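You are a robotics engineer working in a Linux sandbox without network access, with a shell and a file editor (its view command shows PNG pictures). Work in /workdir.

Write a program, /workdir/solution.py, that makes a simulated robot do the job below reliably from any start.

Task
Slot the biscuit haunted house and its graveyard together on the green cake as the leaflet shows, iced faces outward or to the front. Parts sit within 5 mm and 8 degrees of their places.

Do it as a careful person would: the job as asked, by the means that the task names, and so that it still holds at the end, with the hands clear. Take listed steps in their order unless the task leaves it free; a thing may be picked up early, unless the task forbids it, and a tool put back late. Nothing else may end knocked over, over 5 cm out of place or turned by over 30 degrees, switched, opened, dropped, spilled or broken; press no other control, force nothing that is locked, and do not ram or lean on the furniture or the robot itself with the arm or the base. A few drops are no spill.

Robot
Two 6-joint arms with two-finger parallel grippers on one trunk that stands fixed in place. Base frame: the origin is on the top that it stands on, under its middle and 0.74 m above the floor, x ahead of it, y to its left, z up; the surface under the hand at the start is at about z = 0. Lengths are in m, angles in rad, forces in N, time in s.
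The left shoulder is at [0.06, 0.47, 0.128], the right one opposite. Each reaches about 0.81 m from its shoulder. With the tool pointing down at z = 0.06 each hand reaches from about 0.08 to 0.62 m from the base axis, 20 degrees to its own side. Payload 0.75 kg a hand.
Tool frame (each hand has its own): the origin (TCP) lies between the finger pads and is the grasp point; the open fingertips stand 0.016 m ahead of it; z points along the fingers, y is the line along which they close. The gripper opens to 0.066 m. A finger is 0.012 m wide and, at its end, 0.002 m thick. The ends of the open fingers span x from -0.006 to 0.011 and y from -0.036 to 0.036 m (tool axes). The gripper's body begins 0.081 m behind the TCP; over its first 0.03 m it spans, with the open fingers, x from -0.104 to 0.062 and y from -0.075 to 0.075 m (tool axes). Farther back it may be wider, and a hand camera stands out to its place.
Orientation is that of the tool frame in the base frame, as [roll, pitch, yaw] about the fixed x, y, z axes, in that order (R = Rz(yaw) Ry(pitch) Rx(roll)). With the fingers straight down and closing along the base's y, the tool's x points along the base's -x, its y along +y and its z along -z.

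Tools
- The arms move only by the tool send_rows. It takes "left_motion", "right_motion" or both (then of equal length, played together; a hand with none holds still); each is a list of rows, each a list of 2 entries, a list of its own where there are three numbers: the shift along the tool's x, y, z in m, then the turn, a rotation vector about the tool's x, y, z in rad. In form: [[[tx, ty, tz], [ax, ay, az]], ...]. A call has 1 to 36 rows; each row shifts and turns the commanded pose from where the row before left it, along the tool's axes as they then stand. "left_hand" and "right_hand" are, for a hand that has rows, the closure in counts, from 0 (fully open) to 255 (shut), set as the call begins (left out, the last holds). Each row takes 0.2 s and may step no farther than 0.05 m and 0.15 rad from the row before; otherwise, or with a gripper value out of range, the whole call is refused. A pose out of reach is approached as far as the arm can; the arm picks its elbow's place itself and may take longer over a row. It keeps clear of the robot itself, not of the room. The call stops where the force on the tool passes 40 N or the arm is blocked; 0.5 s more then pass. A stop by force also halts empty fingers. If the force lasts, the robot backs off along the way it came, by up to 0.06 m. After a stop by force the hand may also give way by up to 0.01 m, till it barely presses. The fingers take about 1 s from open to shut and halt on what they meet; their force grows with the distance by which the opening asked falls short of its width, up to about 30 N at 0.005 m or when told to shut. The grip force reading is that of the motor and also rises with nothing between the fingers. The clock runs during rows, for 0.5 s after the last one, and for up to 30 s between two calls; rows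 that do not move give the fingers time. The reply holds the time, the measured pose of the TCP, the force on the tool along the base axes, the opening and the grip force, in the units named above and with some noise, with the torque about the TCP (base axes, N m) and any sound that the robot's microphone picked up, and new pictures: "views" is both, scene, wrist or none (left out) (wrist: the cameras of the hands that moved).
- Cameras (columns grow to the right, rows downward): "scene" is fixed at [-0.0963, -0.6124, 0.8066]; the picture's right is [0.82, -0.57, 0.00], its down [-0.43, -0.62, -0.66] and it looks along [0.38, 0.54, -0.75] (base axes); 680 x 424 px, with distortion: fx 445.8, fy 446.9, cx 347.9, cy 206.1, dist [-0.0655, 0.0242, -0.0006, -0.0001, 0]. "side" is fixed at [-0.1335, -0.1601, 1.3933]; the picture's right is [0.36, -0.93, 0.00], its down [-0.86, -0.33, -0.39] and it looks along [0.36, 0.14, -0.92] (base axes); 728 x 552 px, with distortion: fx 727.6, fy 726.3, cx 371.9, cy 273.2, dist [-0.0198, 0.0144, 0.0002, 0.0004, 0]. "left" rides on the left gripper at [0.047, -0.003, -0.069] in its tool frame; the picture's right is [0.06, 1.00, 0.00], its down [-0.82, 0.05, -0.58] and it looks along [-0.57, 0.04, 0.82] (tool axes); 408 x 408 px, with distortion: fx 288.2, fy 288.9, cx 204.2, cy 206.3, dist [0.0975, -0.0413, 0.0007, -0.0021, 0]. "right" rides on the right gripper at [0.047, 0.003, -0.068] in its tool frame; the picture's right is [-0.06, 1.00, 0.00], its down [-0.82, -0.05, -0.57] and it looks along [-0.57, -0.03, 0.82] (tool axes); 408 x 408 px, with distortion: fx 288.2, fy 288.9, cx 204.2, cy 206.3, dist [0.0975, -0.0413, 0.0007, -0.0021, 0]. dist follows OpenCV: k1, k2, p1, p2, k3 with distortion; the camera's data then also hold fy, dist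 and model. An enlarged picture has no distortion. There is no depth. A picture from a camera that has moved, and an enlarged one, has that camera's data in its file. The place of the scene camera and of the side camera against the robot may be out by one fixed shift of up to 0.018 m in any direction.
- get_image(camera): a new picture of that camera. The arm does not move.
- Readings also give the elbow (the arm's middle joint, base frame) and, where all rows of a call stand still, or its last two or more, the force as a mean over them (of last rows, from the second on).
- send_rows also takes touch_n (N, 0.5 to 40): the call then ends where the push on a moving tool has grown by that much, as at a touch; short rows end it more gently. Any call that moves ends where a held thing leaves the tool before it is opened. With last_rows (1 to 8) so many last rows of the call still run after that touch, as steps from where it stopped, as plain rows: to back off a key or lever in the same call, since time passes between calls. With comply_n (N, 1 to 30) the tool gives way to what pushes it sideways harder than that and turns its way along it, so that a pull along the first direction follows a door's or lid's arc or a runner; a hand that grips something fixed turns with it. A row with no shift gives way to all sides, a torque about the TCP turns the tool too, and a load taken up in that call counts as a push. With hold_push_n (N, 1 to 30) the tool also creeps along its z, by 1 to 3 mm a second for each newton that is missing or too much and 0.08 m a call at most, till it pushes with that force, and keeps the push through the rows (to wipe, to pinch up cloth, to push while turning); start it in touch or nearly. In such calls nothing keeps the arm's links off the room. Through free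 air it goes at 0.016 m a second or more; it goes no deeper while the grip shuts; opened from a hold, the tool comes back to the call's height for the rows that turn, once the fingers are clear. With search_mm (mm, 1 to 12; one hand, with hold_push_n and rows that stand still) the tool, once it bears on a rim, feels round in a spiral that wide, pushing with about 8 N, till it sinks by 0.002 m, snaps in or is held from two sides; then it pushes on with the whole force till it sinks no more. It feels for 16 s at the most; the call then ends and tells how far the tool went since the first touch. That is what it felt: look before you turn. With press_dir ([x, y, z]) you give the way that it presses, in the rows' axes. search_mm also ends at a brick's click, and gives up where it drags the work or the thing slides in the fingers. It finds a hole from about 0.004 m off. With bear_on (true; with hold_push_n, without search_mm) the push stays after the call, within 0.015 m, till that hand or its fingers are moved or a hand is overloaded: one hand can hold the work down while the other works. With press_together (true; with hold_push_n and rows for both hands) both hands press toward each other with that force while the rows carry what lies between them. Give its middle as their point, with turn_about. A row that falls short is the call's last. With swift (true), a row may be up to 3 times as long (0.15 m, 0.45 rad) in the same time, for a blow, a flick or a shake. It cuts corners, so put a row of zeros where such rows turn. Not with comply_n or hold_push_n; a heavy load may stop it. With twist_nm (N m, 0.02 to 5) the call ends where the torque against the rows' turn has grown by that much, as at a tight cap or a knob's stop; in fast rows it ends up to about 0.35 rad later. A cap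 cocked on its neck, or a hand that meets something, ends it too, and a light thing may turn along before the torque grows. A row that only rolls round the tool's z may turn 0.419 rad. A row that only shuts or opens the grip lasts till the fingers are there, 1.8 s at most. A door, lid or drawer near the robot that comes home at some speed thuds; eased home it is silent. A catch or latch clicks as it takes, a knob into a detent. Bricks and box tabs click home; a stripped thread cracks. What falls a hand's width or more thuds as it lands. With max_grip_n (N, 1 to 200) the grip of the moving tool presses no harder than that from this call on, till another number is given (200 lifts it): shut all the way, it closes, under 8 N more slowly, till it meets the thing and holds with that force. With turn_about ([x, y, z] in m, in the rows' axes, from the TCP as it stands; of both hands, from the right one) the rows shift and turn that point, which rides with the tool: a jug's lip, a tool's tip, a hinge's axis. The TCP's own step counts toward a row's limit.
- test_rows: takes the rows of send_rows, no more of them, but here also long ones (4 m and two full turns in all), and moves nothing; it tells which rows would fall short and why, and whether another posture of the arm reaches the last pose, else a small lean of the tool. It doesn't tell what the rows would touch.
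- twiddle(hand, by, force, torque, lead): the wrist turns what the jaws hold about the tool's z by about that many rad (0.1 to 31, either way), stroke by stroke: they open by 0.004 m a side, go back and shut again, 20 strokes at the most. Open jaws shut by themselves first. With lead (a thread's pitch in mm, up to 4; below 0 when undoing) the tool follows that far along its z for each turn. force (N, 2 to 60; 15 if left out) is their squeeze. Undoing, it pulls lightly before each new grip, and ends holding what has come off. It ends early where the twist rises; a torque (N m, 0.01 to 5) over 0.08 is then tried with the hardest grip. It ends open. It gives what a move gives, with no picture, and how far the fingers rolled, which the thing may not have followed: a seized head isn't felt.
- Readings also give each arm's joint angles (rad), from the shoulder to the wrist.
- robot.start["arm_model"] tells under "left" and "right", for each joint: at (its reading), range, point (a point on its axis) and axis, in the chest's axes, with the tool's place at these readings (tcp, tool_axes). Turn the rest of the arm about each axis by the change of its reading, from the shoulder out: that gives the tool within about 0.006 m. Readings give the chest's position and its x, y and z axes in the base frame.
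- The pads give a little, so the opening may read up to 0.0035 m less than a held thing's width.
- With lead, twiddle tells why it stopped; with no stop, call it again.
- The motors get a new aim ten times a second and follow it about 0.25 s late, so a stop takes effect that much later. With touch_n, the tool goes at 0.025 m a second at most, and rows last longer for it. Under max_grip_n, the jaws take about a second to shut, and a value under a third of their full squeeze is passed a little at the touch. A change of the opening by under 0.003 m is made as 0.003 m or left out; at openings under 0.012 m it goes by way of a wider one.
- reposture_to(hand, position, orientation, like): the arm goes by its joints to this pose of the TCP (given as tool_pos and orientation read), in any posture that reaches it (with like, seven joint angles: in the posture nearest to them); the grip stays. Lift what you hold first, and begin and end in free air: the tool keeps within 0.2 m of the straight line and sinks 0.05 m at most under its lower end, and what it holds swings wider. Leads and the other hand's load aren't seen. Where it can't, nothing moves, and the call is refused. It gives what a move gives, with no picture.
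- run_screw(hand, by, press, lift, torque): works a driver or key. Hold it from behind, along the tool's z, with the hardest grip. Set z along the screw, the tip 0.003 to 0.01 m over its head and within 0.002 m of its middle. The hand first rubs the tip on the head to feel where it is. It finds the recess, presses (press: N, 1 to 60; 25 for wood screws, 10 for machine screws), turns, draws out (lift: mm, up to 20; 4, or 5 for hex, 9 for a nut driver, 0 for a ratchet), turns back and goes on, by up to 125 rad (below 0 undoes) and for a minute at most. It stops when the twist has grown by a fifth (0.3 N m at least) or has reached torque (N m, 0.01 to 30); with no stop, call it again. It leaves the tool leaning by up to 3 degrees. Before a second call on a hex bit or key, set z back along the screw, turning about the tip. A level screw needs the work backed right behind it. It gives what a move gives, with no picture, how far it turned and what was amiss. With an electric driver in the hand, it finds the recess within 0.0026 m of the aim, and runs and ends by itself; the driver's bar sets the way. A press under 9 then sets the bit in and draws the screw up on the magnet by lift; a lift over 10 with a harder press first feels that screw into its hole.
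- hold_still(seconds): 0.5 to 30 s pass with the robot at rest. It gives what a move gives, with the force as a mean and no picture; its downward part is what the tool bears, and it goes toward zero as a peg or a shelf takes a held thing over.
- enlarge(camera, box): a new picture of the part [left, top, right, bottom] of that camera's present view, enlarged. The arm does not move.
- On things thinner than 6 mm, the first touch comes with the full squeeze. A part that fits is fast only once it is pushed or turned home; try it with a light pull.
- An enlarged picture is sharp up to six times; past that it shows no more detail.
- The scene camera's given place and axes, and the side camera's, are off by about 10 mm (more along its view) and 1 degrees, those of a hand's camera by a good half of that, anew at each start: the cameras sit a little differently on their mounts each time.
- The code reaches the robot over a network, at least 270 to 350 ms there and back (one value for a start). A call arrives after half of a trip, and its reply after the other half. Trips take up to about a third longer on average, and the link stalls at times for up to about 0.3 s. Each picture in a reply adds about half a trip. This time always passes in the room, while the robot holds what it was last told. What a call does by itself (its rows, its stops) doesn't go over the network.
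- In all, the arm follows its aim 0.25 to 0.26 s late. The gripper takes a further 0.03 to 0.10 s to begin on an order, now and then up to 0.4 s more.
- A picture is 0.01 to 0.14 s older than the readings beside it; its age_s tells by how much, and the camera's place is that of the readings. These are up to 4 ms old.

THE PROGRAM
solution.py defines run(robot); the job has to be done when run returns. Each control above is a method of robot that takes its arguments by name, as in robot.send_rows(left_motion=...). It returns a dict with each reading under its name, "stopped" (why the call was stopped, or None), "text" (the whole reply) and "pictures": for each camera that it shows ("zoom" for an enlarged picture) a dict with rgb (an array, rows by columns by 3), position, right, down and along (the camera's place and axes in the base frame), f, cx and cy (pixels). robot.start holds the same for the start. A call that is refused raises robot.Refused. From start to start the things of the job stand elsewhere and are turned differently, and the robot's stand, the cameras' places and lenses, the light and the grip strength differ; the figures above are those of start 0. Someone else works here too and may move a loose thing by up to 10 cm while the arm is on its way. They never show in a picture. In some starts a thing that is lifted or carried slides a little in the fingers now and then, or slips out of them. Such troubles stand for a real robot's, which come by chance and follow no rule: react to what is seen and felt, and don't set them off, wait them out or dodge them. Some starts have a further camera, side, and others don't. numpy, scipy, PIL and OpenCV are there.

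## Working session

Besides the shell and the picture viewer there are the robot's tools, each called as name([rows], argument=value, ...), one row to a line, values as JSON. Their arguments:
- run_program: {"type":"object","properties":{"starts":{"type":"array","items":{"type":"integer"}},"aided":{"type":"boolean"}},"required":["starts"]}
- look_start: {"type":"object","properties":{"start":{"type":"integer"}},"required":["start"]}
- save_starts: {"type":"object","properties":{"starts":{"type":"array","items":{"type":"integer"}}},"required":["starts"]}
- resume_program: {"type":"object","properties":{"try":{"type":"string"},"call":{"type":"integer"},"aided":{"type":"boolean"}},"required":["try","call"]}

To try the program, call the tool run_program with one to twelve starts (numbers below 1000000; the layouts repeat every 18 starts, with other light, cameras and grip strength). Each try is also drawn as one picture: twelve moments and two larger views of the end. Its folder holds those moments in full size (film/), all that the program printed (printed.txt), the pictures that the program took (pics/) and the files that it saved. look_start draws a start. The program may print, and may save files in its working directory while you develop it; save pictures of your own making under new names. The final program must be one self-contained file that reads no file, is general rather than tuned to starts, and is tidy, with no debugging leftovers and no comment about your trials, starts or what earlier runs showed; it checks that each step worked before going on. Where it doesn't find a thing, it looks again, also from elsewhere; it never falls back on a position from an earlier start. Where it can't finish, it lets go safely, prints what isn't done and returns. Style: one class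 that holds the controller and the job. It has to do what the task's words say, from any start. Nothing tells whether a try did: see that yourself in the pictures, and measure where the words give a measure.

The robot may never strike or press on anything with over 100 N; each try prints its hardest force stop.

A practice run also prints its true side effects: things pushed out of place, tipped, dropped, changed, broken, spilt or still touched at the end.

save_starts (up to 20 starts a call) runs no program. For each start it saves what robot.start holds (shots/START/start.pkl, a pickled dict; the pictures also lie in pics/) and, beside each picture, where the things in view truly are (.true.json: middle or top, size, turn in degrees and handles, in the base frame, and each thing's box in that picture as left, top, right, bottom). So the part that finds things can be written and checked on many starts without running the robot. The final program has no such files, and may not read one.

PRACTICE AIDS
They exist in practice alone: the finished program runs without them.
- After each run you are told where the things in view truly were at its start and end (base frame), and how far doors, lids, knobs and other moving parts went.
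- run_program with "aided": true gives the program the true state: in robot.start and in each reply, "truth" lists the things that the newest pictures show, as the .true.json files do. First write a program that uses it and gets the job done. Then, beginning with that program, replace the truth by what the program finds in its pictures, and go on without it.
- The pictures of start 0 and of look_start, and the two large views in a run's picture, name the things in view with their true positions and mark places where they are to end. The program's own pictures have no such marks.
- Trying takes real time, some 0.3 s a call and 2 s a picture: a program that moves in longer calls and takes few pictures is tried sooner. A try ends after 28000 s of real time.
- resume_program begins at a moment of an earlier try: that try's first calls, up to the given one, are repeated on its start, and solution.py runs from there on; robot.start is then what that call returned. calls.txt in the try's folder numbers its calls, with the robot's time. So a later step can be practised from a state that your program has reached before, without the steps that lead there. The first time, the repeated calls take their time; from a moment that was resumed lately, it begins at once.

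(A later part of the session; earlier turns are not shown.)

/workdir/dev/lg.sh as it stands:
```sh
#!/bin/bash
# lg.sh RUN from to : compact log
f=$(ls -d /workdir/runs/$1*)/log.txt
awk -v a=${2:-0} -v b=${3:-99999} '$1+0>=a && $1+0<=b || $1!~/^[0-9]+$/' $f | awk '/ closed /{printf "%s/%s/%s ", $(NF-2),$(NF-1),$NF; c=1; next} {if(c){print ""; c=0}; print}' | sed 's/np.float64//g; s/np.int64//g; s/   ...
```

```bash
cd /workdir/dev; cat src/n_look.py
```

```text
    # ------------------------------------------------------------ looking

    def look(self, arm, around=None):
        """A picture from the hand's camera, enlarged round some points if they are given, with
        the camera's true pose."""
        box = None
        if around is not None:
            arm.lens.pose = self.tool(arm) @ self.mount(arm)
            pixels, width = project(arm.lens, around), arm.lens.rgb.shape[1]
            finest = width * arm.lens.focal[0] / (2500 * length(around.mean(axis=0) - arm.lens.pose[:3, 3]))
            half = max(np.ptp(pixels, axis=0).max() + 40, finest) / 2
            if half < 0.42 * width:
                middle = np.clip((pixels.min(axis=0) + pixels.max(axis=0)) / 2, half, width - half)
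                box = [int(v) for v in (*(middle - half), *(middle + half))]
        if box:
            view = make_view(self.robot.enlarge(camera=arm.name, box=box)["pictures"]["zoom"])
        else:
            view = make_view(self.robot.get_image(camera=arm.name)["pictures"][arm.name])
        view.arm, view.joints, view.pose = arm, arm.joints, self.tool(arm) @ self.mount(arm)
        view.vague = finger_solids(self.tool(arm), arm.gap) + self.body(self.other(arm))
        return view

    def vantage(self, arm, points, solids, normal=None, facing=0.75, reach=(0.15, 0.34), steep=(12, 70), unlike=()):
        """Joint angles from which the hand's camera sees the first of some sets of points, and if
        it can the others. It faces them along their normal, and from another side than some eyes."""
        count, focus = 3000, points[0].mean(axis=0)
        rise, heading = self.random.uniform(*steep, count) * DEG, self.random.uniform(-math.pi, math.pi, count)
        distance = self.random.uniform(*reach, count)
        R = about(Z, heading) @ about(Y, 90 * DEG + rise) @ about(Z, self.random.uniform(-math.pi, math.pi, count))
        sight = R[..., 2]
        cameras = pose(focus - distance[:, None] * sight, R @ about(X, -14 * DEG))
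        tools = cameras @ invert(self.mount(arm))
        cost = 0.6 * (distance / 0.2) ** 2
        if normal is not None:
            cost += short_of(abs(sight @ normal), facing, 0.22)
        for eye in unlike:
            cost += short_of(length(sight - unit(focus - eye)), 0.9, 0.2)
        q = self.joints(arm, tools)
        cost += length((q - arm.joints) * JOINT_TRAVEL)
        cost[spare_travel(q) < 0.1] = np.inf
        rough, rank = cost, cost.argsort().argsort()
        for most in (500, count):
            cost = self.strain(arm, [tools], np.where(rank < most, rough, np.inf), WIDE_OPEN, solids, 11 * MM)
            if np.isfinite(cost).sum() > 20:
                break
        best = np.argsort(cost)[:min(120, np.isfinite(cost).sum())]
        for k, group in enumerate(points):
            local = apply(invert(cameras[best]), group)
            x, y = local[..., 0] / local[..., 2], local[..., 1] / local[..., 2]
            seen = (abs(x) < 0.66) & (abs(y) < 0.66) & ((y < -0.2) | (abs(x) < 0.33))
            seen &= ~hidden(solids, np.repeat(cameras[best, :3, 3], len(group), axis=0),
                            np.tile(group, (len(best), 1)), -0.7 * MM).reshape(seen.shape)
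            cost[best] += (2.5 if k else 7) * (1 - seen.mean(axis=1))
        if not len(best):
            raise RuntimeError(f"the {arm.name} camera cannot get a view")
        best = best[np.argmin(cost[best])]
        self.note("vantage", arm.name, cost[best], distance[best], round(rise[best] / DEG), round(heading[best] / DEG))
        return q[best]

    def look_from(self, arm, q, around=None):
        self.travel(arm, q, make_room=not self.other(arm).load)
        self.set_fingers(arm, WIDE_OPEN)
        return self.look(arm, around)

    def two_looks(self, arm, points, solids, normal, later=(), **options):
        """Pictures of some sets of points from two sides. The first is made for the last set. The
        hand stays at the second, which faces the first set, clear of solids that will come later."""
        solids, around = self.surroundings() + solids, np.vstack(points)
        facing = self.vantage(arm, points, solids + list(later), normal, **options)
        eye = (self.tool(arm, facing) @ self.mount(arm))[:3, 3]
        aside = self.vantage(arm, points[::-1], solids, normal, facing=0.45, unlike=[eye], **options)
        return [self.look_from(arm, q, around) for q in (aside, facing)]

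    def in_view(self):
        """All solids of the job that may hide one another."""
        return self.things() + [(arm.load.shape, self.where(arm.load)) for arm in self.arms if arm.load]

    def cake_sights(self, view, T):
        return [(view, visible_edges(view, [(CAKE, T)], T, self.in_view()[1:]))]

    def true_up(self, view):
        """Corrects a picture's pose by the cake's edges in it."""
        fit = refine(self.cake_sights(view, self.cake), self.cake, [0.7 * MM] * 3 + [0.002] * 3)
        self.note("true up", view.arm.name, round(fit.support, 2), fit.count, untwist(invert(self.cake) @ fit.pose) * 1e3)
        view.pose, view.astray = self.cake @ invert(fit.pose) @ view.pose, fit.count > 30 and fit.support < 0.45
        return view

    def fit_part(self, part, views, T, spread, frame=None, prior=None):
        """Fits a part's pose to pictures, starting from T. It may differ from the prior by about the
        spread: mm along, and degrees about, the axes of a frame. Both are T if left out."""
        spread, frame = np.array(spread) * np.repeat([MM, DEG], 3), T if frame is None else frame
        inner, others = invert(frame) @ T, self.things(part)
        prior = frame if prior is None else prior @ invert(inner)

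        def sights(F):
            solid = (part.shape, F @ inner)
            return [(view, visible_edges(view, [solid], F, others + [solid])) for view in views]

        def fitted(F):
            F = refine(sights(F), F, spread, (7, 5, 4, 3), prior).pose
            return refine(sights(F), F, spread, (3, 2, 2), prior)

        fits = [fitted(frame)]
        if fits[0].support < 0.72 or part.shape.round:
            shifts = grid(*[(axis * 2 * MM, int(2.5 * s / (2 * MM))) for axis, s in zip(frame[:3, :3].T, spread)])
            if part.shape.round:
                poses = T @ turned_at(part.shape.centre, leanings(2.5 * spread[3:].max(), 6 * DEG))
                fits.append(fitted(likeliest(views, part.shape, poses, shifts, others) @ invert(inner)))
            else:
                size = length(np.cross(apply(inner, part.shape.marks)[:, None], np.eye(3))).max(axis=0)
                turns = grid(*[(axis * 3 * MM / r, int(2.5 * s * r / (3 * MM))) for axis, r, s in zip(np.eye(3), size, spread[3:])])
                fits.append(fitted(search(sights(frame), [frame @ pose(R=turn(v)) for v in turns], shifts, 2.5)))
        fit = fits[-1] if fits[-1].support > fits[0].support + 0.03 else fits[0]
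        self.note("fit", part.kind, [round(f.support, 2) for f in fits], fit.count, untwist(invert(frame) @ fit.pose) * np.repeat([1e3, 1 / DEG], 3))
        fit.pose = fit.pose @ inner
        self.keep("fit", views, part.kind, T, fit.pose, others)
        return fit

    # ------------------------------------------------------------ calibrating

    def calibrate(self):
        """Fits both arms' errors and the cake's pose to all sightings of the cake."""
        spread = np.r_[ARM_SPREAD, ARM_SPREAD, 0.1, 0.1, 0.002, 0.3]
        for _ in range(6):
            known = np.r_[self.left.errors, self.right.errors, 0, 0, self.cake[2, 3] - CAKE_TOP, 0]
            H, g = np.diag(spread ** -2.0), known / spread ** 2
            for seen in self.sightings:
                arm = seen.arm
                camera = self.tool(arm, seen.joints) @ self.mount(arm)
                miss = untwist(invert(self.cake @ seen.camera) @ camera)
                to_camera = np.kron(np.eye(2), camera[:3, :3].T)
                J, first = np.zeros((6, 38)), 0 if arm is self.left else 17
                J[:, first:first + 6] = to_camera @ jacobian(seen.joints + arm.errors[:6], self.mount(arm)[:3, 3])
                J[:, first + 6:first + 12] = np.eye(6)
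                J[:, first + 12:first + 17] = carried(invert(camera) @ pose(arm.shoulder))[:, :5]
                J[:, 34:] = -carried(invert(camera) @ self.cake)[:, [0, 1, 2, 5]]
                seen.misfit = math.sqrt(miss @ seen.weight @ miss / 6)
                weight = seen.weight / (1 + (seen.misfit / 2) ** 2)
                H, g = H + J.T @ weight @ J, g + J.T @ weight @ miss
            step = -np.linalg.solve(H, g)
            self.left.errors, self.right.errors = self.left.errors + step[:17], self.right.errors + step[17:34]
            self.scene = self.cake = self.cake @ flat_pose(*step[34:])

    def add_sighting(self, view, fit):
        """Keeps where a picture puts its camera relative to the cake, and how surely."""
        camera = invert(fit.pose) @ view.pose
        covariance = np.linalg.inv(carried(camera).T @ fit.information @ carried(camera)) + np.diag(VIEW_SPREAD ** 2)
        if not self.sightings:
            self.cake = flat_pose(*fit.pose[:2, 3], CAKE_TOP, yaw_of(fit.pose))
        self.sightings.append(Record(arm=view.arm, joints=view.joints, camera=camera, weight=np.linalg.inv(covariance)))
        self.calibrate()

    def rough_cake(self, *views):
        """Where the green patch in some pictures puts the cake, or None."""
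        masks, grounds = zip(*[from_above(view, np.float32(greenness(view.rgb) > 0.22), CAKE_TOP) for view in views])
        cover, T = match_slab(np.max(masks, axis=0), grounds[0], CAKE, np.arange(-30, 31, 3) * DEG)
        return T if cover > 0.25 else None

    def find_cake(self, view, near):
        """Fits the cake to a hand's picture, though the camera's pose is only roughly known."""
        poses = [near @ turned_at(CAKE_MIDDLE, flat_pose(0, 0, z, yaw))
                 for yaw in np.arange(-15, 16, 2.5) * DEG for z in (-0.02, 0, 0.02)]
        green = Record(**vars(view))
        green.tones = np.clip(greenness(view.rgb), 0, 0.4)
        T = search([(green, visible_edges(view, [(CAKE, near)], near))], poses,
                   grid((4 * MM * X, 15), (4 * MM * Y, 15)), 2.5)
        return self.fit_cake(view, T)

    def fit_cake(self, view, near):
        """The cake's pose in a picture, or None."""
        T = near
        for reaches in ((9, 7, 5, 4, 3, 2), (3, 2, 2)):
            fit = refine(self.cake_sights(view, T), T, [0.02] * 3 + [0.1] * 3, reaches)
            T = fit.pose
        self.note("cake", view.arm.name, round(fit.support, 2), fit.count, untwist(invert(near) @ fit.pose) * 1e3)
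        return fit if fit.support > 0.6 and fit.count > 120 else None

    def cake_view(self, arm, tried):
        """A posture that shows the cake from well above all things, unlike those tried."""
        count, target = 4000, apply(self.cake, CAKE_MIDDLE)
        rise, heading, roll = self.random.uniform((40, -90, -180), (85, 90, 180), (count, 3)).T * DEG
        R = about(Z, heading) @ about(Y, 90 * DEG + rise) @ about(Z, roll)
        tools = pose(target - self.random.uniform(0.27, 0.34, (count, 1)) * R[..., 2], R) @ invert(self.mount(arm))
        q, hand = self.joints(arm, tools), apply(tools, hand_balls(WIDE_OPEN)[:, :3])
        low, high = hand.min(axis=1), hand.max(axis=1)
        q = q[(spare_travel(q) > 0.15) & (abs(q[:, 3]) < 1.3) & (low[:, 2] > 0.21) & (low[:, 0] > 0.1)
              & (high[:, 0] < target[0] + 0.07) & (arm.side * tools[:, 1, 3] > -0.1)]
        q = q[self.room(arm, q, self.surroundings() + self.body(self.other(arm))) > 0.019]
        if not len(q):
            raise RuntimeError(f"the {arm.name} camera cannot get a view")
        weights = np.array([3, 2, 2, 1.5, 1.5, 0.7])
        if not tried:
            return q[np.argmin(length((q - np.median(q, axis=0)) * weights))]
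        return q[np.argmax(length((q[:, None] - np.array(tried)) * weights).min(axis=1))]

    def learn_arms(self):
        """Finds the cake and looks at it from many postures, till both arms are calibrated."""
        self.cake = self.rough_cake(*map(make_view, self.robot.start["pictures"].values()))
        if self.cake is None:
            self.cake = flat_pose(0.36, 0.1, CAKE_TOP, 0)
        self.scene = self.cake
        for arm in self.arms:
            self.park(arm)
        for arm in self.arms:
            tried, seen = [], 0
            while seen < 7:
                if len(tried) == 16:
                    raise RuntimeError("the cake is not to be seen")
                tried.append(self.cake_view(arm, tried))
                self.travel(arm, tried[-1])
                view = self.look(arm)
                near = self.cake if seen else self.rough_cake(view)
                fit = self.find_cake(view, near) if near is not None else None
                if fit:
                    self.add_sighting(view, fit)
                    seen += 1
            self.note("errors", arm.errors * 1e3, self.cake[:3, 3] * 1e3, yaw_of(self.cake) / DEG, np.array([s.misfit for s in self.sightings]))
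            self.park(arm)

    def hone(self, arm):
        """Sharpens an arm's calibration by looks at the cake from close by, all round."""
        for k in range(10):
            middle = apply(self.cake, CAKE_MIDDLE + self.random.uniform(-1, 1, 3) * (0.04, 0.06, 0))
            points, rise = middle + grid((0.04 * X, 1), (0.04 * Y, 1)) + 3 * MM * Z, (25, 45, 65)[k % 3]
            view = self.look_from(arm, self.vantage(arm, [points], self.surroundings(), about(Z, 2 * k) @ X,
                                                    steep=(rise - 8, rise + 8)))
            shifts = grid((1.3 * MM * view.pose[:3, 0], 7), (1.3 * MM * view.pose[:3, 1], 7))
            fit = self.fit_cake(view, search(self.cake_sights(view, self.cake), [self.cake], shifts, 1.6))
            if fit:
                self.add_sighting(view, fit)
        self.note("errors", arm.errors * 1e3, self.cake[:3, 3] * 1e3, yaw_of(self.cake) / DEG, np.array([s.misfit for s in self.sightings if s.arm is arm]))
        self.park(arm)

    # ------------------------------------------------------------ finding things

    def follow_cake(self, arm):
        """Finds the cake anew, and moves along all that stands on it."""
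        tried = []
        for _ in range(4):
            tried.append(self.cake_view(arm, tried))
            view = self.look_from(arm, tried[-1])
            near = self.rough_cake(view)
            fit = self.find_cake(view, self.cake if near is None else near)
            if fit:
                before, self.cake = self.cake, flat_pose(*fit.pose[:2, 3], self.cake[2, 3], yaw_of(fit.pose))
                for part in self.parts:
                    if part.place:
                        part.pose = self.cake @ invert(before) @ part.pose
                return

    def rack_sights(self, side, view, T, frame=HERE):
        members = [(RACK, T)] + [(part.shape, T @ part.seat) for part in self.parts if part.rack == side]
        return [(view, visible_edges(view, members, T @ frame, members))]

    def fit_rack(self, side, view, T, least, near=None):
        """Fits a rack with its parts to a picture, starting from T; whether it was there. A picture
        from near one of the parts shows them edge on, and so tells little along the rows."""
        frame = pose(near.seat[:3, 3] if near else RACK.middle)
        spread, prior = np.array([4, 0.5 if near else 4, 0.5, 1, 1, 10 if near else 20]) * MM, T @ frame
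        for reaches in ((7, 5, 4, 3), (3, 2, 2)):
            fit = refine(self.rack_sights(side, view, T, frame), T @ frame, spread, reaches, prior)
            T = fit.pose @ invert(frame)
            T = flat_pose(*T[:2, 3], 0, yaw_of(T))
        self.note("rack", side, round(fit.support, 2), fit.count, untwist(invert(prior) @ T @ frame) * 1e3)
        self.keep("rack", [view], side, prior @ invert(frame), T, [(RACK, T)] + [(p.shape, T @ p.seat) for p in self.parts if p.rack == side])
        if fit.support < least:
            return False
        self.racks[side] = T
        for part in self.parts:
            if part.rack == side:
                part.pose = T @ part.seat
        return True

    def find_rack(self, side):
        """Looks for the rack on one side of the cake."""
        arm, eyes = self.left if side == "left" else self.right, []
        near = self.racks.get(side, self.scene @ pose((RACK_ZONES[side].middle - RACK.middle) * (1, 1, 0) - CAKE_TOP * Z))
        poses = [near @ turned_at(RACK.middle, spin(Z, yaw)) for yaw in np.arange(-30, 31, 2) * DEG]
        points = apply(near, RACK.middle + grid((0.06 * X, 2), (0.06 * Y, 2)) + 0.04 * Z)
        for _ in range(4):
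            view = self.look_from(arm, self.vantage(arm, [points], self.surroundings(), reach=(0.3, 0.38),
                                                    steep=(50, 75), unlike=eyes))
            T = search(self.rack_sights(side, view, near), poses, grid((4 * MM * X, 27), (4 * MM * Y, 27)), 2.5)
            if self.fit_rack(side, view, T, 0.5):
                return
            eyes.append(view.pose[:3, 3])
        raise RuntimeError(f"the {side} rack is not to be seen")

    def sweep(self, likely):
        """Pictures of the table: of some likely spots, and then of all the rest."""
        spots = np.array([0.3, -0.09, 25 * MM]) + grid((0.16 * X, 2), (0.18 * Y, 2))
        for spot in likely + list(spots[np.argsort(length(spots - likely[-1]))]):
            arm = min([arm for arm in self.arms if not arm.load], key=lambda arm: length(arm.shoulder - spot))
            points = spot + grid((0.04 * X, 2), (0.04 * Y, 2))
            try:
                yield self.look_from(arm, self.vantage(arm, [points], self.surroundings(), reach=(0.25, 0.4), steep=(40, 85)))
            except RuntimeError as trouble:
                self.tell(f"searching: {trouble}")

    def inspect(self, part, arm, spot):
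        """Looks at an orange spot from two sides; the pumpkin's pose if it is there, else None."""
        shape = part.shape
        points = spot + grid((0.025 * X, 1), (0.025 * Y, 1), (0.015 * Z, 1))
        try:
            views = self.two_looks(arm, [points], [], None, reach=(0.17, 0.3), steep=(25, 70))
        except RuntimeError:
            return None
        found = [min(orange_spots(view), key=lambda other: length(other - spot), default=None) for view in views]
        self.keep("spot", views, part.kind, pose(spot), pose(spot), [])
        if any(point is None for point in found):
            return None
        centre, miss = crossing(views, np.array(found))
        poses = pose(centre) @ UPRIGHT @ leanings(180 * DEG, 7 * DEG) @ pose(-shape.centre)
        poses = poses[abs(room_of(moved_balls(poses, shape.balls), self.surroundings())) < 5 * MM]
        self.note("spot", spot * 1e3, centre * 1e3, miss * 1e3, len(poses))
        if miss > 4 * MM or not len(poses):
            return None
        T = likeliest(views, shape, poses, grid(*[(1.5 * MM * axis, 1) for axis in np.eye(3)]), self.things())
        fit = self.fit_part(part, views, T, (2, 2, 2, 4, 1, 4), T @ pose(shape.centre))
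        return fit.pose if fit.support > 0.45 else None

    def loose_spots(self, view):
        """The orange spots in a picture that are not on a known thing."""
        solids = self.surroundings()
        return [spot for spot in orange_spots(view) if not hidden(solids, view.pose[:3, 3], spot[None], 2 * MM)[0]]

    def find_pumpkin(self, part):
        """Looks for the pumpkin where the fixed cameras see orange, where it last was, and all over."""
        overviews = [make_view(self.robot.get_image(camera=name)["pictures"][name])
                     for name in ("side", "scene") if name in self.robot.start["pictures"]]
        likely, tried = [spot for view in overviews for spot in self.loose_spots(view)[:1]], []
        self.note("likely", np.array(likely) * 1e3)
        for view in self.sweep(likely + [np.r_[part.last[:2, 3], 25 * MM]]):
            for spot in self.loose_spots(view)[:2]:
                if sum(length(spot - other) < 0.02 for other in tried) < 3:
                    tried.append(spot)
                    part.pose = self.inspect(part, view.arm, spot)
                    if part.pose is not None:
                        self.note("pumpkin", apply(part.pose, part.shape.centre) * 1e3, part.pose[:3, 1])
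                        return
```

```bash
cd /workdir/dev; ./lg.sh 063_start152 555 770; grep -n "rack left\|drawn" ../runs/063_start152/log.txt | head -30
```

```text
 [ 232.34 -418.75 25. ]]
555 true up right 0.98 27 [ 0.51 -0.46 -0.14 0.14 -0.21 0.13]
555 fit roof [(0.94)] 176 [ 0.05 0.14 0.03 -0.31 0.01 -0.06]
555 grip 2.1 [ 0.2 -1.13 0.16]
557 settled left 2 [-0.04 0.55 0.25 -3.81 -3.98 3.42]
559 true up right 0.94 25 [ 0.85 -0.27 0.03 -0.06 -0.2 0.25]
559 fit roof [(0.94)] 171 [ 0.03 -0.01 -0.27 0.14 -0.18 -0.08]
559 grip 2.7 [ 0.2 -0.99 0.08]
559 found [-0.48 5.25 0.71 6.9 2.17 -4.05]
562 settled left 2 [-0.67 -0.33 -0.6 5.65 -0.06 -8.5 ]
563 true up right 0.98 24 [ 0.65 -0.5 -0.27 0.04 -0.16 0.18]
563 fit roof [(0.92)] 164 [-0.22 0.12 0.14 -0.37 0.66 -0.04]
563 grip 2.4 [ 0.31 -1.36 0.05]
563 found [-0.01 1.35 0.31 -1.38 4.8 -3.09]
567 true up right 0.98 24 [ 0.88 -0.28 0.05 -0.04 -0.21 0.22]
567 fit roof [(0.95)] 220 [-1.02 1.11 0.04 -0.07 -0.17 -0.18]
567 PLACED roof 0.949 [-1.02 1.11 0.04 -0.07 -0.17 -0.18]
567 ===== split tree
567 plan split tree 1.792 left [-16.1 65.98 0. ] [ 0.28 -0.96 0. ]
574 phase 2 10.4 True
574 travel left [[340, 133, 263], [373, 570, 140]]
578 rack left 0.84 255 [-0.14 -0.18 0. 0. 0. -4. ]
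578 fit split tree [(0.86)] 141 [ 0.14 0.05 -0.03 -0.01 -0.06 -0.11]
579 settled left 1 [-2.01 0.59 0.19 3.85 3.46 4.82]
584 settled left 3 [ 0.65 0.32 0.13 -1.78 1.93 1.29]
585 run-up 10.1
tree/5.9/3.4 
589 TEXT ['stopped in row 10 (left hand): the held thing left the tool; the commanded pose is now the measured one']
589 stop left stopped in row 10 (left hand): the held thing left the tool; [(5.8999999999999995, 0.1), (65.5, 0.2)]
596 TROUBLE split tree it has slipped out of the fingers
596 plan split tree 1.745 left [16.18 63.58 0. ] [ 0.12 -0.99 0. ]
604 phase 2 10.4 True
604 travel left [[371, 536, 146]]
608 rack left 0.78 152 [-1.88 0.22 0. 0. 0. 3.86]
608 fit split tree [(0.77)] 145 [-0.04 0.03 -0.18 0.13 0.01 0.03]
609 settled left 1 [-0.01 0.87 -0.65 -1.16 2.14 2.44]
613 settled left 2 [ 0.03 -0.21 0.12 2.17 0.03 -0.75]
614 run-up 10.5
tree/5.5/0.1 
619 phase 0 10.4 True
620 run-up 10.5
tree/5.1/0.0 
627 phase 1 10.4 True
628 run-up 10.5
tree/4.7/0.1 
630 TROUBLE split tree the fingers did not close on it
633 plan split tree 1.723 left [15.52 64.5 0. ] [ 0.25 -0.97 0. ]
640 phase 2 10.527 True
640 travel left [[369, 539, 148]]
644 rack left 0.57 230 [-0.58 -0.05 0. 0. 0. 6.36]
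644 fit split tree [(0.59), (0.58)] 101 [ 0.18 -0.01 0.42 1.29 -0.52 -0.14]
645 settled left 1 [-1.03 -0.91 0.69 -7.09 -0.7 0.69]
650 settled left 3 [-0.35 0.1 0.66 -1.71 -0.71 -3.25]
651 run-up 10.5
tree/5.1/0.0 
660 phase 2 10.4 True
661 run-up 10.5
tree/5.1/0.1 
674 phase 4 10.527 True
675 run-up 10.5
tree/5.1/0.1 
677 TROUBLE split tree the fingers did not close on it
680 plan split tree 1.811 left [16.8 63.04 0. ] [ 0.39 -0.92 0. ]
689 phase 3 10.527 True
689 travel left [[365, 550, 147]]
691 rack left 0.56 223 [-1.18 -0.09 0. 0. 0. 18.61]
691 fit split tree [(0.78)] 99 [ 0.04 -0.02 0.55 0.08 -1.44 -0.08]
691 settled left 0 [ 0.61 1.54 0.93 16.16 -0.18 -13.26]
694 settled left 1 [-0.43 -0.02 0.21 4.13 -0.76 1.56]
695 run-up 10.5
tree/5.1/0.1 
702 phase 1 10.4 True
703 run-up 10.5
tree/5.5/0.1 
708 phase 0 10.4 True
709 run-up 10.5
tree/4.7/0.1 
711 TROUBLE split tree the fingers did not close on it
714 plan split tree 1.835 left [13.72 64.62 0. ] [ 0.12 -0.99 0. ]
719 phase 1 10.4 True
719 travel left [[367, 539, 145]]
723 rack left 0.41 154 [ 1.01 -0.06 0. 0. 0. -0.36]
723 fit split tree [(0.42), (0.32)] 144 [ 0.11 -0.02 0.28 -0.22 -0.15 -0.09]
723 settled left 0 [ 0.83 -1.12 -0.11 -5.57 3.19 -19.24]
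726 settled left 1 [ 0.25 -0.57 0.91 4.43 -0.83 -2.97]
727 run-up 10.1
tree/6.2/0.1 
734 phase 1 10.4 True
735 run-up 10.1
tree/4.7/0.1 
740 phase 0 10.527 True
741 run-up 10.5
tree/5.1/0.0 
743 TROUBLE split tree the fingers did not close on it
746 plan split tree 1.838 left [13.95 63.76 0. ] [ 0.11 -0.99 0. ]
751 phase 1 10.4 True
751 travel left [[368, 528, 146]]
755 rack left 0.23 243 [ 0.24 0.05 0. 0. 0. -0.35]
755 fit split tree [(0.18), (0.25)] 185 [ 0.11 0.05 0.19 7.68 0.42 -0.05]
755 vantage left 2.844 0.324 72 -74
755 travel left [[322, 534, 289]]
759 rack left 0.42 520 [-0.01 -0.99 0. 0. 0. 3.47]
759 vantage left 2.595 0.358 50 84
759 travel left [[295, 297, 258]]
762 rack left 0.63 792 [-0.62 1.97 0. 0. 0. -6.52]
762 TROUBLE split tree it is not where it was
762 plan split tree 1.796 left [16.71 64.12 0. ] [ 0.08 -1. 0. ]
37:70 rack left 0.87 1061 [ 1.22 -0.28 -0.32  0.    0.   19.94]
118:159 rack left 0.83 1026 [-0.62  0.83  0.    0.    0.   -3.04]
163:221 rack left 0.88 316 [ 0.22 -0.46  0.    0.    0.   -0.68]
201:269 rack left 0.8 349 [0.04 0.06 0.   0.   0.   0.54]
242:316 rack left 0.74 232 [ 0.31 -0.25  0.    0.    0.    2.48]
444:578 rack left 0.84 255 [-0.14 -0.18  0.    0.    0.   -4.  ]
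456:608 rack left 0.78 152 [-1.88  0.22  0.    0.    0.    3.86]
472:644 rack left 0.57 230 [-0.58 -0.05  0.    0.    0.    6.36]
488:691 rack left 0.56 223 [-1.18 -0.09  0.    0.    0.   18.61]
504:723 rack left 0.41 154 [ 1.01 -0.06  0.    0.    0.   -0.36]
520:755 rack left 0.23 243 [ 0.24  0.05  0.    0.    0.   -0.35]
524:759 rack left 0.42 520 [-0.01 -0.99  0.    0.    0.    3.47]
527:762 rack left 0.63 792 [-0.62  1.97  0.    0.    0.   -6.52]
532:774 rack left 0.55 242 [-0.83  0.03  0.    0.    0.   13.84]
548:803 rack left 0.44 378 [ -1.57  -0.04   0.     0.     0.   -17.68]
552:807 rack left 0.72 520 [-0.3  -0.99  0.    0.    0.   10.59]
557:817 rack left 0.6 216 [-0.17 -0.05  0.    0.    0.    0.91]
561:821 rack left 0.61 723 [-0.24 -0.25  0.    0.    0.    2.91]
566:828 rack left 0.36 141 [-0.12 -0.01  0.    0.    0.   -2.49]
570:833 rack left 0.59 684 [-0.05  0.32  0.    0.    0.   -2.32]
575:839 rack left 0.51 247 [ 0.33 -0.03  0.    0.    0.   -1.93]
591:869 rack left 0.19 309 [-0.54 -0.01  0.    0.    0.   -3.16]
595:873 rack left 0.6 636 [ 0.8   3.23  0.    0.    0.   -9.64]
```

```bash
cd /workdir/dev; cat src/d_kit.py src/p_job.py
```

```text
# ---------------------------------------------------------------- the kit (mm)
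# The cake's frame lies on its top, in the middle of the house: x to the back, y to the left.
# A rack's lies on the table, under its gable. A part's lies at its foot: y up, z out of the icing.

CAKE_TOP = 21.5 * MM
CAKE_MIDDLE = np.array([-40, -45, 0]) * MM
SLOTS = [(50, 0, 7.6, 60.6), (-50, 0, 7.6, 60.6), (0, 48, 50.6, 7.6), (0, -48, 50.6, 7.6),
         (12, -145, 7.6, 36.6), (-70, -107, 7.6, 24.6), (-70, -167, 7.6, 24.6), (-122, -140, 7.6, 24.6),
         (-92, 55, 7.6, 24.6), (-134, 63, 7.6, 44.6), (-134, -63, 7.6, 44.6)]
PEG_HOLE = (-94, -50)
RACK_RIM = np.array([13, 0, 19.5]) * MM
UPRIGHT = pose(R=np.array([-Y, Z, -X]).T)


def cake_shape():
    """The cake. Its outline, slots and hole are chamfered; a path of low stones lies on it."""
    edges = []
    for z, back, slopes, crease in ((-1.5, 0, (45, 90), 1.0), (0, 1.5, (0, 45), 0.0)):
        edges.append(rim(rectangle(back - 150, 70 - back, back - 200, 110 - back, 12 - back), z, slopes, 12, 0.3 * crease))
        edges.append(rim(circle(*PEG_HOLE, 4.5 + back, 10)[::-1], z, slopes, crease=crease))
        for x, y, deep, wide in SLOTS:
            a, b = deep / 2 + back, wide / 2 + back
            edges.append(rim(rectangle(x - a, x + a, y - b, y + b)[::-1], z, slopes, crease=crease))
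    for k in range(4):
        for radius, z, slopes in ((7.3, 1, (0, 50)), (8.2, 0, (180, 50))):
            edges.append(rim(circle(-68 - 22 * k, 3 if k % 2 else -3, radius, 12), z, slopes, crease=0))
    return prism(rectangle(-150, 70, -200, 110, 12), -CAKE_TOP / MM, 0, np.vstack(edges))


def rack_shape():
    outline = rectangle(-242, 22, -120, 120, 9)
    return prism(outline, 0, 22, rim(outline, 22, (0, 90), 12, crease=0.2, contour=0.6))


def biscuit(half):
    """A biscuit's shape, with its balls, its area and its centre of mass."""
    outline = mirrored(half)
    shape = prism(outline, -3.5, 3.5, np.vstack([rim(outline, 3.2, (0, 90), 2.5, crease=0.2),
                                                 rim(outline, -3.2, (180, 90), 2.5, crease=0.2)]))
    points = np.vstack([outline, along(outline, 14)[0]]) * MM
    shape.balls = np.c_[points, np.zeros(len(points)), np.full(len(points), 3.5 * MM)]
    shape.marks, shape.foot = shape.balls[:, :3], outline[outline[:, 1] == 0, 0].max() * MM
    moments = cv2.moments(outline.astype(np.float32))
    shape.area, shape.centre = moments["m00"] * MM ** 2, moments["m01"] / moments["m00"] * MM * Y
    return shape


def pumpkin():
    """A ribbed body with a peg and a stem. Its fixed edges are the rings at their ends."""
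    body = [(15.5 * math.cos(a), 28 + 12 * math.sin(a)) for a in np.arange(-75, 76, 15) * DEG]
    shape = biscuit([(3, 0), (4, 1), *body, (2.3, 40), (1.9, 45)])
    shape.box[:, 2], shape.round, shape.centre = (-22 * MM, 22 * MM), True, 28 * MM * Y
    rings = np.vstack([rim(circle(0, 0, radius, 10), height, slopes, crease=crease) for radius, height, slopes, crease in
                       ((3.2, 0, (180, 135), 0.2), (4, 1, (135, 90), 0), (4, 16.4, (90, 170), 1),
                        (2.3, 39.8, (90, 0), 1), (1.9, 45, (0, 90), 0.2))])
    shape.edges = np.c_[(rings[:, :12].reshape(-1, 3) @ about(X, 90 * DEG)).reshape(-1, 12), rings[:, 12:]]
    shape.stalks = np.array([(4, y) for y in np.arange(2, 16, 1.5)] + [(2.2, 41), (2.1, 42.5), (2, 44)]) * MM
    shape.radii = np.array([15.5, 12, 15.5]) * MM
    shape.balls = np.array([(0, 4, 0, 5), (0, 12, 0, 5), (0, 28, 0, 16), (0, 43, 0, 2)]) * MM
    shape.marks = np.array([(x, y, z) for radius, y in ((4, 0), (4, 4), (4, 8), (4, 12), (16, 28))
                            for x, z in circle(0, 0, radius + 1, 6)] + [(0, 46, 0)]) * MM
    return shape


CAKE, RACK = cake_shape(), rack_shape()
GABLE = biscuit([(30, 0), (30, 16), (55, 16), (55, 64), (59.5, 66.2), (76.5, 80.3), (73, 84.3), (68.6, 83.4),
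                 (61.8, 77.3), (5.4, 144.5), (4, 142.5), (4, 129.5)])
BRANCHES = np.array([(25, 0), (14, 30), (27, 42), (42, 44), (40, 53), (26, 54), (32, 74), (23, 76), (14, 57), (12, 86)])
SHAPES = {
    "plain gable": GABLE,
    "house front": GABLE,
    "side wall": biscuit([(25, 0), (25, 16), (45.5, 16), (45.5, 82)]),
    "bat": biscuit([(44, 0), (46, 2), (46, 10), (54.6, 10), (54.6, 2), (56, 0), (64, 0), (64, 34), (52, 40),
                    (66, 56), (36.5, 68), (22.5, 54), (10.5, 52), (9, 70), (4, 62)]),
    "roof": biscuit([(43, 0), (45.3, 3), (45.3, 8), (55, 8), (55, 3), (57.2, 0), (68, 0), (68, 93)]),
    "split tree": biscuit([(18, 0), (18, 16), *(BRANCHES + (0, 16)), (6.2, 102), (4.2, 98.5), (4.1, 51.8)]),
    "pointed tree": biscuit([(4.1, 36), (4.2, 2.8), (6.1, 0), *BRANCHES, (0, 98)]),
    "gravestone": biscuit([(12, 0), (12, 16), (16, 16), (16, 42), (14, 50), (8, 56), (0, 58)]),
    "ghost": biscuit([(12, 0), (12, 16), (18, 16), (14, 36), (22, 46), (13, 50), (12, 62), (6, 68), (0, 70)]),
    "fence": biscuit([(22, 0), (22, 16), (31, 16), (31, 42), (24.8, 51), (18.5, 42), (18.5, 33), (6.2, 33),
                      (6.2, 42), (0, 51)]),
    "pumpkin": pumpkin(),
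}
SEATS = {
    "left": [("house front", 0, 0), ("split tree", -75, 60), ("pointed tree", -75, -60),
             ("side wall", -150, 62), ("side wall", -150, -62), ("gravestone", -220, 96.4),
             ("gravestone", -220, 34.4), ("gravestone", -220, -27.6), ("ghost", -220, -91.6)],
    "right": [("plain gable", 0, 0), ("roof", -55, 0), ("roof", -110, 0), ("bat", -165, 0),
              ("fence", -220, 85), ("fence", -220, -8)],
}


def standing(x, y, z=-16, yaw=0, lean=0):
    """The pose of a part with its foot here; at no yaw its icing faces the front."""
    return flat_pose(x * MM, y * MM, z * MM, yaw * DEG) @ UPRIGHT @ spin(X, -lean * DEG)


def place(kind, poses, clear=55, mouth=16, skew=0, steeper=0, on=()):
    """Where a part goes: equally good poses, the lifts (mm) at which it is clear of all and at
    which it begins to engage, the yaw with which it comes down, how much steeper than it will
    lie it is set on its notches, and the kinds that carry it."""
    return Record(kind=kind, poses=poses, clear=clear * MM, mouth=mouth * MM, skew=skew * DEG, on=on,
                  release=pose(1.3 * MM * Z * bool(steeper)) @ turned_at(np.array([0, 8, 3.5]) * MM, spin(X, steeper * DEG)))


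GABLES = ("plain gable", "house front")
LEAFLET = [
    place("plain gable", [standing(50, 0)], clear=45),
    place("house front", [standing(-50, 0)], clear=45),
    place("side wall", [standing(0, 48, yaw=-90)], clear=115, skew=32),
    place("side wall", [standing(0, -48, yaw=90)], clear=115, skew=32),
    place("bat", [standing(0, 0, 103.5, yaw) for yaw in (90, -90)], mouth=25, on=GABLES),
    place("roof", [standing(0, 69.6, 57.4, -90, 40)], clear=40, mouth=10, steeper=30, on=GABLES),
    place("roof", [standing(0, -69.6, 57.4, 90, 40)], clear=40, mouth=10, steeper=30, on=GABLES),
    place("split tree", [standing(12, -145)]),
    place("pointed tree", [standing(12, -145, 0, yaw) for yaw in (90, -90)], 110, 86, on=("split tree",)),
    place("gravestone", [standing(-70, -107)]),
    place("gravestone", [standing(-70, -167)]),
    place("gravestone", [standing(-122, -140)]),
    place("pumpkin", [standing(*PEG_HOLE, yaw=yaw) for yaw in range(0, 360, 20)], clear=75),
    place("ghost", [standing(-92, 55)]),
    place("fence", [standing(-134, 63)]),
    place("fence", [standing(-134, -63)]),
]

# What the arms keep away from, in the cake's frame: the table, the walls of its corner, the
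# leaning leaflet and the other things on the right.
ROOM = [(block(-600, 400, -1200, 600, -150, -21.5), HERE), (block(-800, 400, 498, 700, -50, 900), HERE),
        (block(320, 500, -1200, 600, -50, 900), HERE),
        (prism(np.array([(98, -22), (320, -22), (320, 255), (262, 255)]), -215, 310), spin(X, 90 * DEG)),
        (block(30, 110, -660, -570, -22, 165), HERE), (block(-78, 0, -690, -612, -22, 110), HERE),
        (block(-170, 400, -1200, -685, -22, 110), HERE)]
RACK_ZONES = {"left": block(-250, 180, 150, 460, -22, 135), "right": block(-270, 200, -560, -220, -22, 135)}

    # ------------------------------------------------------------ planning

    def opening(self, part, leaving=False):
        """How wide the fingers stand when they go in on a part, or when they leave it."""
        return (44 if part.shape.round else 14 if leaving else 21.5) * MM

    def goals(self, place):
        """The poses that a place stands for, moved along with the parts that carry it."""
        carriers = [part for part in self.parts if part.kind in place.on]
        goals = [self.cake @ T for T in place.poses]
        if not carriers:
            return goals
        seat = place.poses[0][2, 3] * Y + 0.03 * Y
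        meant = np.array([apply(self.cake @ part.place.poses[0], seat) for part in carriers])
        found = np.array([apply(part.pose, seat) for part in carriers])
        yaw = 0.0
        if len(carriers) == 2:
            yaw = np.cross(unit(meant[1] - meant[0]), unit(found[1] - found[0]))[2]
        motion = pose((found - meant).mean(axis=0)) @ turned_at(meant.mean(axis=0), spin(Z, yaw))
        return [motion @ T for T in goals]

    def above(self, arm, place, goal, lift):
        """A part's pose on its way down. Till shortly before it engages, a side wall is skewed
        toward the arm and shifted inward, so that both its ends come down between the gables."""
        skew = place.skew * (lift > place.mouth + 6 * MM)
        inward = pose(-45 * MM * math.sin(skew) * Z)
        return shifted(goal @ inward @ spin(Y, -arm.side * skew) @ place.release, lift * Z)

    def taking_cost(self, arm, part, grips, cost):
        T, out = part.pose @ grips, way_out(part.shape, grips)
        stages = [T, drawn_back(T, out), drawn_back(T, out / 2), shifted(T, 0.05 * Z)]
        return self.strain(arm, stages, cost + leverage(part.shape, part.pose, grips), self.opening(part),
                           self.surroundings(part))

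    def putting_cost(self, arm, part, place, goal, grips, cost, least=2 * MM):
        T, out = goal @ place.release @ grips, way_out(part.shape, grips)
        stages = [T, drawn_back(T, out), drawn_back(T, out / 2)]
        stages += [self.above(arm, place, goal, lift) @ grips for lift in np.linspace(place.clear, place.mouth + 8 * MM, 3)]
        return self.strain(arm, stages, cost + leverage(part.shape, goal @ place.release, grips), self.opening(part, True),
                           self.surroundings(part), least)

    def plan_handover(self, part, giver, first, first_cost, second, second_cost):
        """The best grips for both hands, and a pose of the part at which both can hold it."""
        taker, gap, best = self.other(giver), max(self.opening(part), 22 * MM), Record(cost=np.inf)
        a, b = [self.random.permutation(np.argsort(cost)[:min(1500, np.isfinite(cost).sum())])[:250]
                for cost in (first_cost, second_cost)]
        a, b = [index.ravel() for index in np.meshgrid(a, b)]
        cosine = (first[a, :3, 2] * second[b, :3, 2]).sum(axis=1)
        cost = first_cost[a] + second_cost[b] + short_of(cosine, -0.5, 0.5)
        order = np.argsort(np.where(cosine < 0.4, cost, np.inf))[:min(6000, (cosine < 0.4).sum())]
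        a, b, cost = a[order], b[order], cost[order]
        room = room_of(moved_balls(invert(first[a]) @ second[b], hand_balls(gap)), hand_solids(HERE, gap), 0.015)
        cost = np.where(room > 4 * MM, cost + short_of(room, 12 * MM, 5 * MM), np.inf)
        solids, count = self.surroundings(part), 300
        for k in np.argsort(cost)[:min(12, np.isfinite(cost).sum())]:
            if cost[k] > best.cost:
                break
            A, B = first[a[k]], second[b[k]]
            down = unit(A[:3, 2] + B[:3, 2])
            across = unit(A[:3, 2] - B[:3, 2]) * -giver.side
            level = pose(R=np.array([np.cross(across, -down), across, -down])) @ pose(-part.shape.centre)
            yaw, roll = self.random.uniform(-1, 1, (2, count)) * [[1.2], [0.7]]
            T = pose(self.random.uniform((0.16, -0.15, 0.1), (0.38, 0.15, 0.3), (count, 3))) @ spin(Z, yaw) @ spin(X, roll) @ level
            total = cost[k] + (leverage(part.shape, T, A) + leverage(part.shape, T, B)) / 2 + 3 * T[:, 2, 3]
            total[room_of(moved_balls(T, part.shape.balls), solids) < 0.03] = np.inf
            for arm, G in ((giver, A), (taker, B)):
                total = self.strain(arm, [T @ G, drawn_back(T @ G, way_out(part.shape, G))], total, gap, solids, 12 * MM)
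            for n in np.argsort(total)[:4]:
                body = self.body(giver, self.joints(giver, T[n] @ A), gap)
                if total[n] < best.cost and self.room(taker, self.joints(taker, T[n] @ B)[None], body, gap)[0] > 4 * MM:
                    best = Record(cost=total[n], arm=giver, grip=A, meeting=T[n], second=B)
        best.cost += HANDOVER_COST
        return best

    def plan(self, part, place):
        """The cheapest way to take a part to a place: an arm and its grip, and either the goal, or
        a meeting with the other hand and that hand's grip. The other hand puts it in its place, or
        else holds it for the first to take anew."""
        grips, quality = random_grips(part.shape, self.random)
        holder = self.holder(part)
        if holder:
            firsts = [(holder, holder.grip[None], np.zeros(1))]
        else:
            firsts = [(arm, grips, self.taking_cost(arm, part, grips, quality)) for arm in self.arms]
        firsts = [first for first in firsts if np.isfinite(first[2]).any()]
        best, goals = Record(cost=np.inf, meeting=None), self.goals(place)
        for arm, first, cost in firsts:
            for k, goal in enumerate(goals):
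                total = self.putting_cost(arm, part, place, goal, first, cost, -1.5 * MM if holder else 2 * MM)
                if total.min() < best.cost:
                    best = Record(cost=total.min(), arm=arm, grip=first[total.argmin()], meeting=None, goal=k)
        for arm, first, cost in firsts:
            if best.cost > cost.min() + HANDOVER_COST + 2:
                last = np.min([self.putting_cost(self.other(arm), part, place, goal, grips, quality) for goal in goals], axis=0)
                best = min(best, self.plan_handover(part, arm, first, cost, grips, last), key=lambda plan: plan.cost)
        for arm, first, cost in firsts:
            if not np.isfinite(best.cost):
                last = np.min([self.putting_cost(arm, part, place, goal, grips, quality) for goal in goals], axis=0)
                cosine = grips[:, :3, 2] @ grips[last.argmin(), :3, 2]
                relay = np.where(cosine < 0.1, quality + short_of(-cosine, 0.3, 0.3) + last.min() + HANDOVER_COST, np.inf)
                best = self.plan_handover(part, arm, first, cost, grips, relay)
        return best

    def best_plan(self, part, place):
        """Plans are drawn at random, so a dear one is drawn again a few times."""
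        best = self.plan(part, place)
        for enough in (4, 7, 12, 20):
            if best.cost > enough:
                best = min(best, self.plan(part, place), key=lambda plan: plan.cost)
        return best
```

```bash
cd /workdir/dev; cat show.py; cat sp.py; awk '$1>=574 && $1<=632' ../runs/063_start152/read.txt | cut -c1-230; ls ../runs/063_start152/pics | sed -n 75,121p | tr '\n' ' '
```

```text
# show.py run first last [scale] [cols] [name]
from lib import *
a=sys.argv;k=int(a[4]) if len(a)>4 else 1;cols=int(a[5]) if len(a)>5 else 4
ims=[im for d in kept(a[1]) if int(a[2])<=d['call']<=int(a[3]) and (len(a)<7 or a[6] in d['name']) for im in shown(d,k,k>1)]
print(len(ims));save('/tmp/a.png',tile(ims[:20],cols))
from lib import *
# sp.py RUN call,call,... : crops round the fitted part
ims=[]
for arg in sys.argv[1:]:
    run,calls=arg.split(':');calls=list(map(int,calls.split(',')))
    for d in kept(run):
        if d['tag']=='fit' and d['call'] in calls:
            V,others=opened(d);sh=SHAPES[d['name']];s=(sh,d['result'])
            for v in V:
                px=project(v,apply(d['result'],np.r_[sh.balls[:,:3],sh.box]));c=(px.min(0)+px.max(0))/2;h=np.ptp(px,axis=0).max()*.5+8;k=150/h
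                M=np.array([[k,0,150-k*c[0]],[0,k,150-k*c[1]]]);im=cv2.warpAffine(v.rgb,M,(300,300),flags=cv2.INTER_CUBIC).clip(0,255).astype(np.uint8)
                for u in project(v,visible_edges(v,[s],HERE,others+[s])[0]): cv2.circle(im,tuple((16*(M[:,:2]@u+M[:,2])).astype(int)),9,(0,0,255),-1,cv2.LINE_AA,4)
                ims.append(label(im,f"{run[9:]}:{d['call']} {v.arm} x{k:.1f}"))
save('/tmp/a.png',tile(ims,6))
574 l 1 172 21.5/0.0 65.5/0.0 1.134 -0.115 1.948 -0.747 0.955 1.58 [1.7, -0.8, -1.6]
576 l 36 - 21.5/0.2 65.5/0.1 -0.162 -0.005 1.85 0.122 1.307 -1.414 [1.5, 0.1, 4.1]
577 l 18 - 21.5/0.1 65.5/0.1 -0.482 0.024 1.874 0.298 1.401 -2.138 [-5.9, -3.6, -3.5]
579 l 4 - 21.5/0.0 65.5/0.1 -0.482 0.024 1.874 0.295 1.389 -2.138 [-1.5, -0.2, -1.3]
581 l 10 - 21.5/0.0 65.5/0.1 -0.431 0.068 2.004 0.316 1.208 -2.15 [3.1, 0.2, -0.7]
582 l 4 - 21.5/0.0 65.5/0.1 -0.435 0.07 2.004 0.307 1.213 -2.142 [-2.1, 0.1, 0.9]
583 l 4 - 21.5/0.0 65.5/0.1 -0.431 0.07 2.004 0.309 1.204 -2.142 [1.5, 1.5, 0.2]
584 l 4 - 21.5/0.0 65.5/0.0 -0.433 0.07 2.004 0.311 1.211 -2.143 [-3.3, -1.9, -0.6]
585 l 1 215 10.1/0.0 65.5/0.2 -0.433 0.07 2.004 0.311 1.211 -2.143 [-3.0, -0.9, -1.4]
586 l 1 233 5.9/3.4 65.5/0.1 -0.433 0.07 2.004 0.311 1.213 -2.143 [-3.0, -0.8, -0.4]
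587 l 2 - 5.9/3.4 65.5/0.0 -0.433 0.072 2.004 0.311 1.213 -2.143 [-2.6, -1.1, -0.1]
589 l 10 - 5.9/0.1 65.5/0.2 -0.433 0.051 1.972 0.302 1.278 -2.124 [-3.0, -1.1, -1.6]
594 l 1 201 13.7/0.0 65.5/0.1 -0.433 0.051 1.97 0.302 1.279 -2.124 [-1.4, -2.0, -2.4]
596 l 10 - 13.7/0.1 65.5/0.0 -0.471 0.017 1.827 0.29 1.466 -2.114 [1.5, 0.2, -2.0]
597 l 1 199 13.7/0.0 65.5/0.1 -0.471 0.017 1.827 0.29 1.466 -2.114 [1.8, 0.6, -2.8]
598 l 1 184 18.7/0.0 65.5/0.0 -0.471 0.016 1.826 0.288 1.466 -2.114 [-1.3, -0.3, -2.9]
599 l 1 0 65.9/0.2 65.5/0.0 -0.471 0.016 1.826 0.288 1.466 -2.114 [-2.4, -1.1, -5.0]
600 l 1 199 14.8/0.1 65.5/0.0 -0.471 0.016 1.824 0.288 1.466 -2.114 [-3.1, -1.9, -4.7]
601 l 1 0 65.5/0.1 65.5/0.0 -0.471 0.016 1.822 0.288 1.466 -2.114 [1.2, -0.3, -2.1]
602 l 1 199 14.4/0.1 65.5/0.0 -0.471 0.016 1.822 0.288 1.466 -2.114 [-0.1, -0.3, -1.2]
603 l 1 184 18.3/0.1 65.5/0.1 -0.471 0.016 1.822 0.288 1.466 -2.114 [0.8, 0.1, -2.4]
604 l 1 172 21.5/0.0 65.5/0.0 -0.471 0.016 1.822 0.288 1.466 -2.114 [0.8, 0.0, -2.4]
606 l 36 - 21.5/0.0 65.5/0.0 -0.316 -0.068 1.93 0.171 1.319 0.986 [14.0, 5.1, 2.0]
607 l 11 - 21.5/0.0 65.5/0.0 -0.304 -0.075 1.937 0.164 1.312 1.203 [7.2, 3.4, 1.4]
609 l 4 - 21.5/0.1 65.5/0.0 -0.305 -0.077 1.95 0.168 1.309 1.211 [11.6, 3.3, 3.8]
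611 l 11 - 21.5/0.0 65.5/0.1 -0.284 -0.012 2.087 0.182 1.096 1.197 [2.6, -0.1, -0.7]
612 l 4 - 21.5/0.1 65.5/0.0 -0.284 -0.009 2.087 0.18 1.103 1.199 [3.7, 2.0, 2.2]
613 l 4 - 21.5/0.0 65.5/0.0 -0.283 -0.002 2.087 0.18 1.1 1.199 [1.1, -0.5, -0.6]
614 l 1 215 10.5/0.2 65.5/0.0 -0.283 -0.002 2.087 0.18 1.1 1.199 [1.1, 0.5, 0.7]
615 l 1 231 5.5/0.1 65.5/0.1 -0.283 -0.002 2.089 0.178 1.1 1.199 [0.5, 0.9, 0.5]
616 l 2 - 5.5/0.1 65.5/0.0 -0.283 -0.002 2.089 0.178 1.1 1.199 [0.1, -0.1, 0.3]
617 l 1 199 14.4/0.0 65.5/0.0 -0.283 -0.002 2.089 0.178 1.1 1.199 [1.1, -0.3, -1.5]
618 l 1 184 18.3/0.1 65.5/0.0 -0.283 -0.002 2.089 0.178 1.101 1.199 [0.7, -0.5, -1.6]
619 l 1 172 21.5/0.0 65.5/0.0 -0.283 -0.002 2.089 0.176 1.101 1.199 [0.9, 0.1, -1.1]
620 l 1 215 10.5/0.0 65.5/0.2 -0.284 -0.002 2.089 0.18 1.101 1.196 [5.5, 0.7, 1.6]
621 l 1 231 5.1/0.0 65.5/0.0 -0.284 -0.003 2.089 0.18 1.101 1.196 [0.1, -1.3, -1.8]
622 l 2 - 5.1/0.0 65.5/0.0 -0.284 -0.003 2.089 0.18 1.101 1.196 [-0.4, -0.9, -2.2]
623 l 1 199 14.8/0.0 65.5/0.0 -0.284 -0.003 2.089 0.18 1.101 1.196 [0.2, -0.5, -0.8]
624 l 1 0 65.5/0.3 65.5/0.0 -0.286 -0.003 2.089 0.183 1.101 1.199 [4.3, 0.1, 2.9]
625 l 1 199 14.4/0.1 65.5/0.1 -0.286 -0.003 2.089 0.183 1.101 1.199 [0.1, -0.1, -1.3]
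626 l 1 184 18.3/0.1 65.5/0.0 -0.286 -0.003 2.089 0.176 1.101 1.203 [1.8, 2.3, 1.1]
627 l 1 172 21.5/0.1 65.5/0.1 -0.286 -0.003 2.091 0.18 1.1 1.201 [3.9, 0.2, 0.4]
628 l 1 215 10.5/0.0 65.5/0.1 -0.286 -0.003 2.091 0.178 1.1 1.203 [-2.5, -0.6, -1.7]
629 l 1 231 4.7/0.0 65.5/0.1 -0.286 -0.003 2.091 0.182 1.101 1.201 [3.4, 0.4, 1.2]
630 l 2 - 4.7/0.1 65.5/0.2 -0.286 -0.003 2.091 0.182 1.1 1.201 [2.7, 0.0, 0.7]
631 l 1 170 21.8/0.0 65.5/0.0 -0.286 -0.003 2.091 0.182 1.101 1.201 [-3.0, -1.5, -1.7]
161_right.json 161_right.png 164_right.json 164_right.png 168_right.json 168_right.png 171_right.json 171_right.png 175_right.json 175_right.png 179_right.json 179_right.png 182_right.json 182_right.png 186_right.json 186_right.png 193_left.json 193_left.png 196_right.json 196_right.png 212_left.json 212_left.png 231_zoom.json 231_zoom.png 234_zoom.json 234_zoom.png 239_zoom.json 239_zoom.png 245_zoom.json 245_zoom.png 247_zoom.json 247_zoom.png 251_zoom.json 251_zoom.png 259_left.json 259_left.png 277_zoom.json 277_zoom.png 282_zoom.json 282_zoom.png 286_zoom.json 286_zoom.png 292_zoom.json 292_zoom.png 294_zoom.json 294_zoom.png 298_zoom.json 
```

```bash
cd /workdir/dev; python show.py 063_start152 578 762 1 4; ls ../runs/063_start152/film; sed -n 1,5p ../runs/063_start152/calls.txt
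```

```text
14
00_0s.png
01_46s.png
02_128s.png
03_194s.png
04_308s.png
05_433s.png
06_663s.png
07_916s.png
08_1130s.png
09_1330s.png
10_1637s.png
11_1857s.png
1 0.5 s test_rows
2 3.8 s send_rows
3 4.2 s test_rows
4 8.0 s send_rows
5 8.4 s test_rows
```

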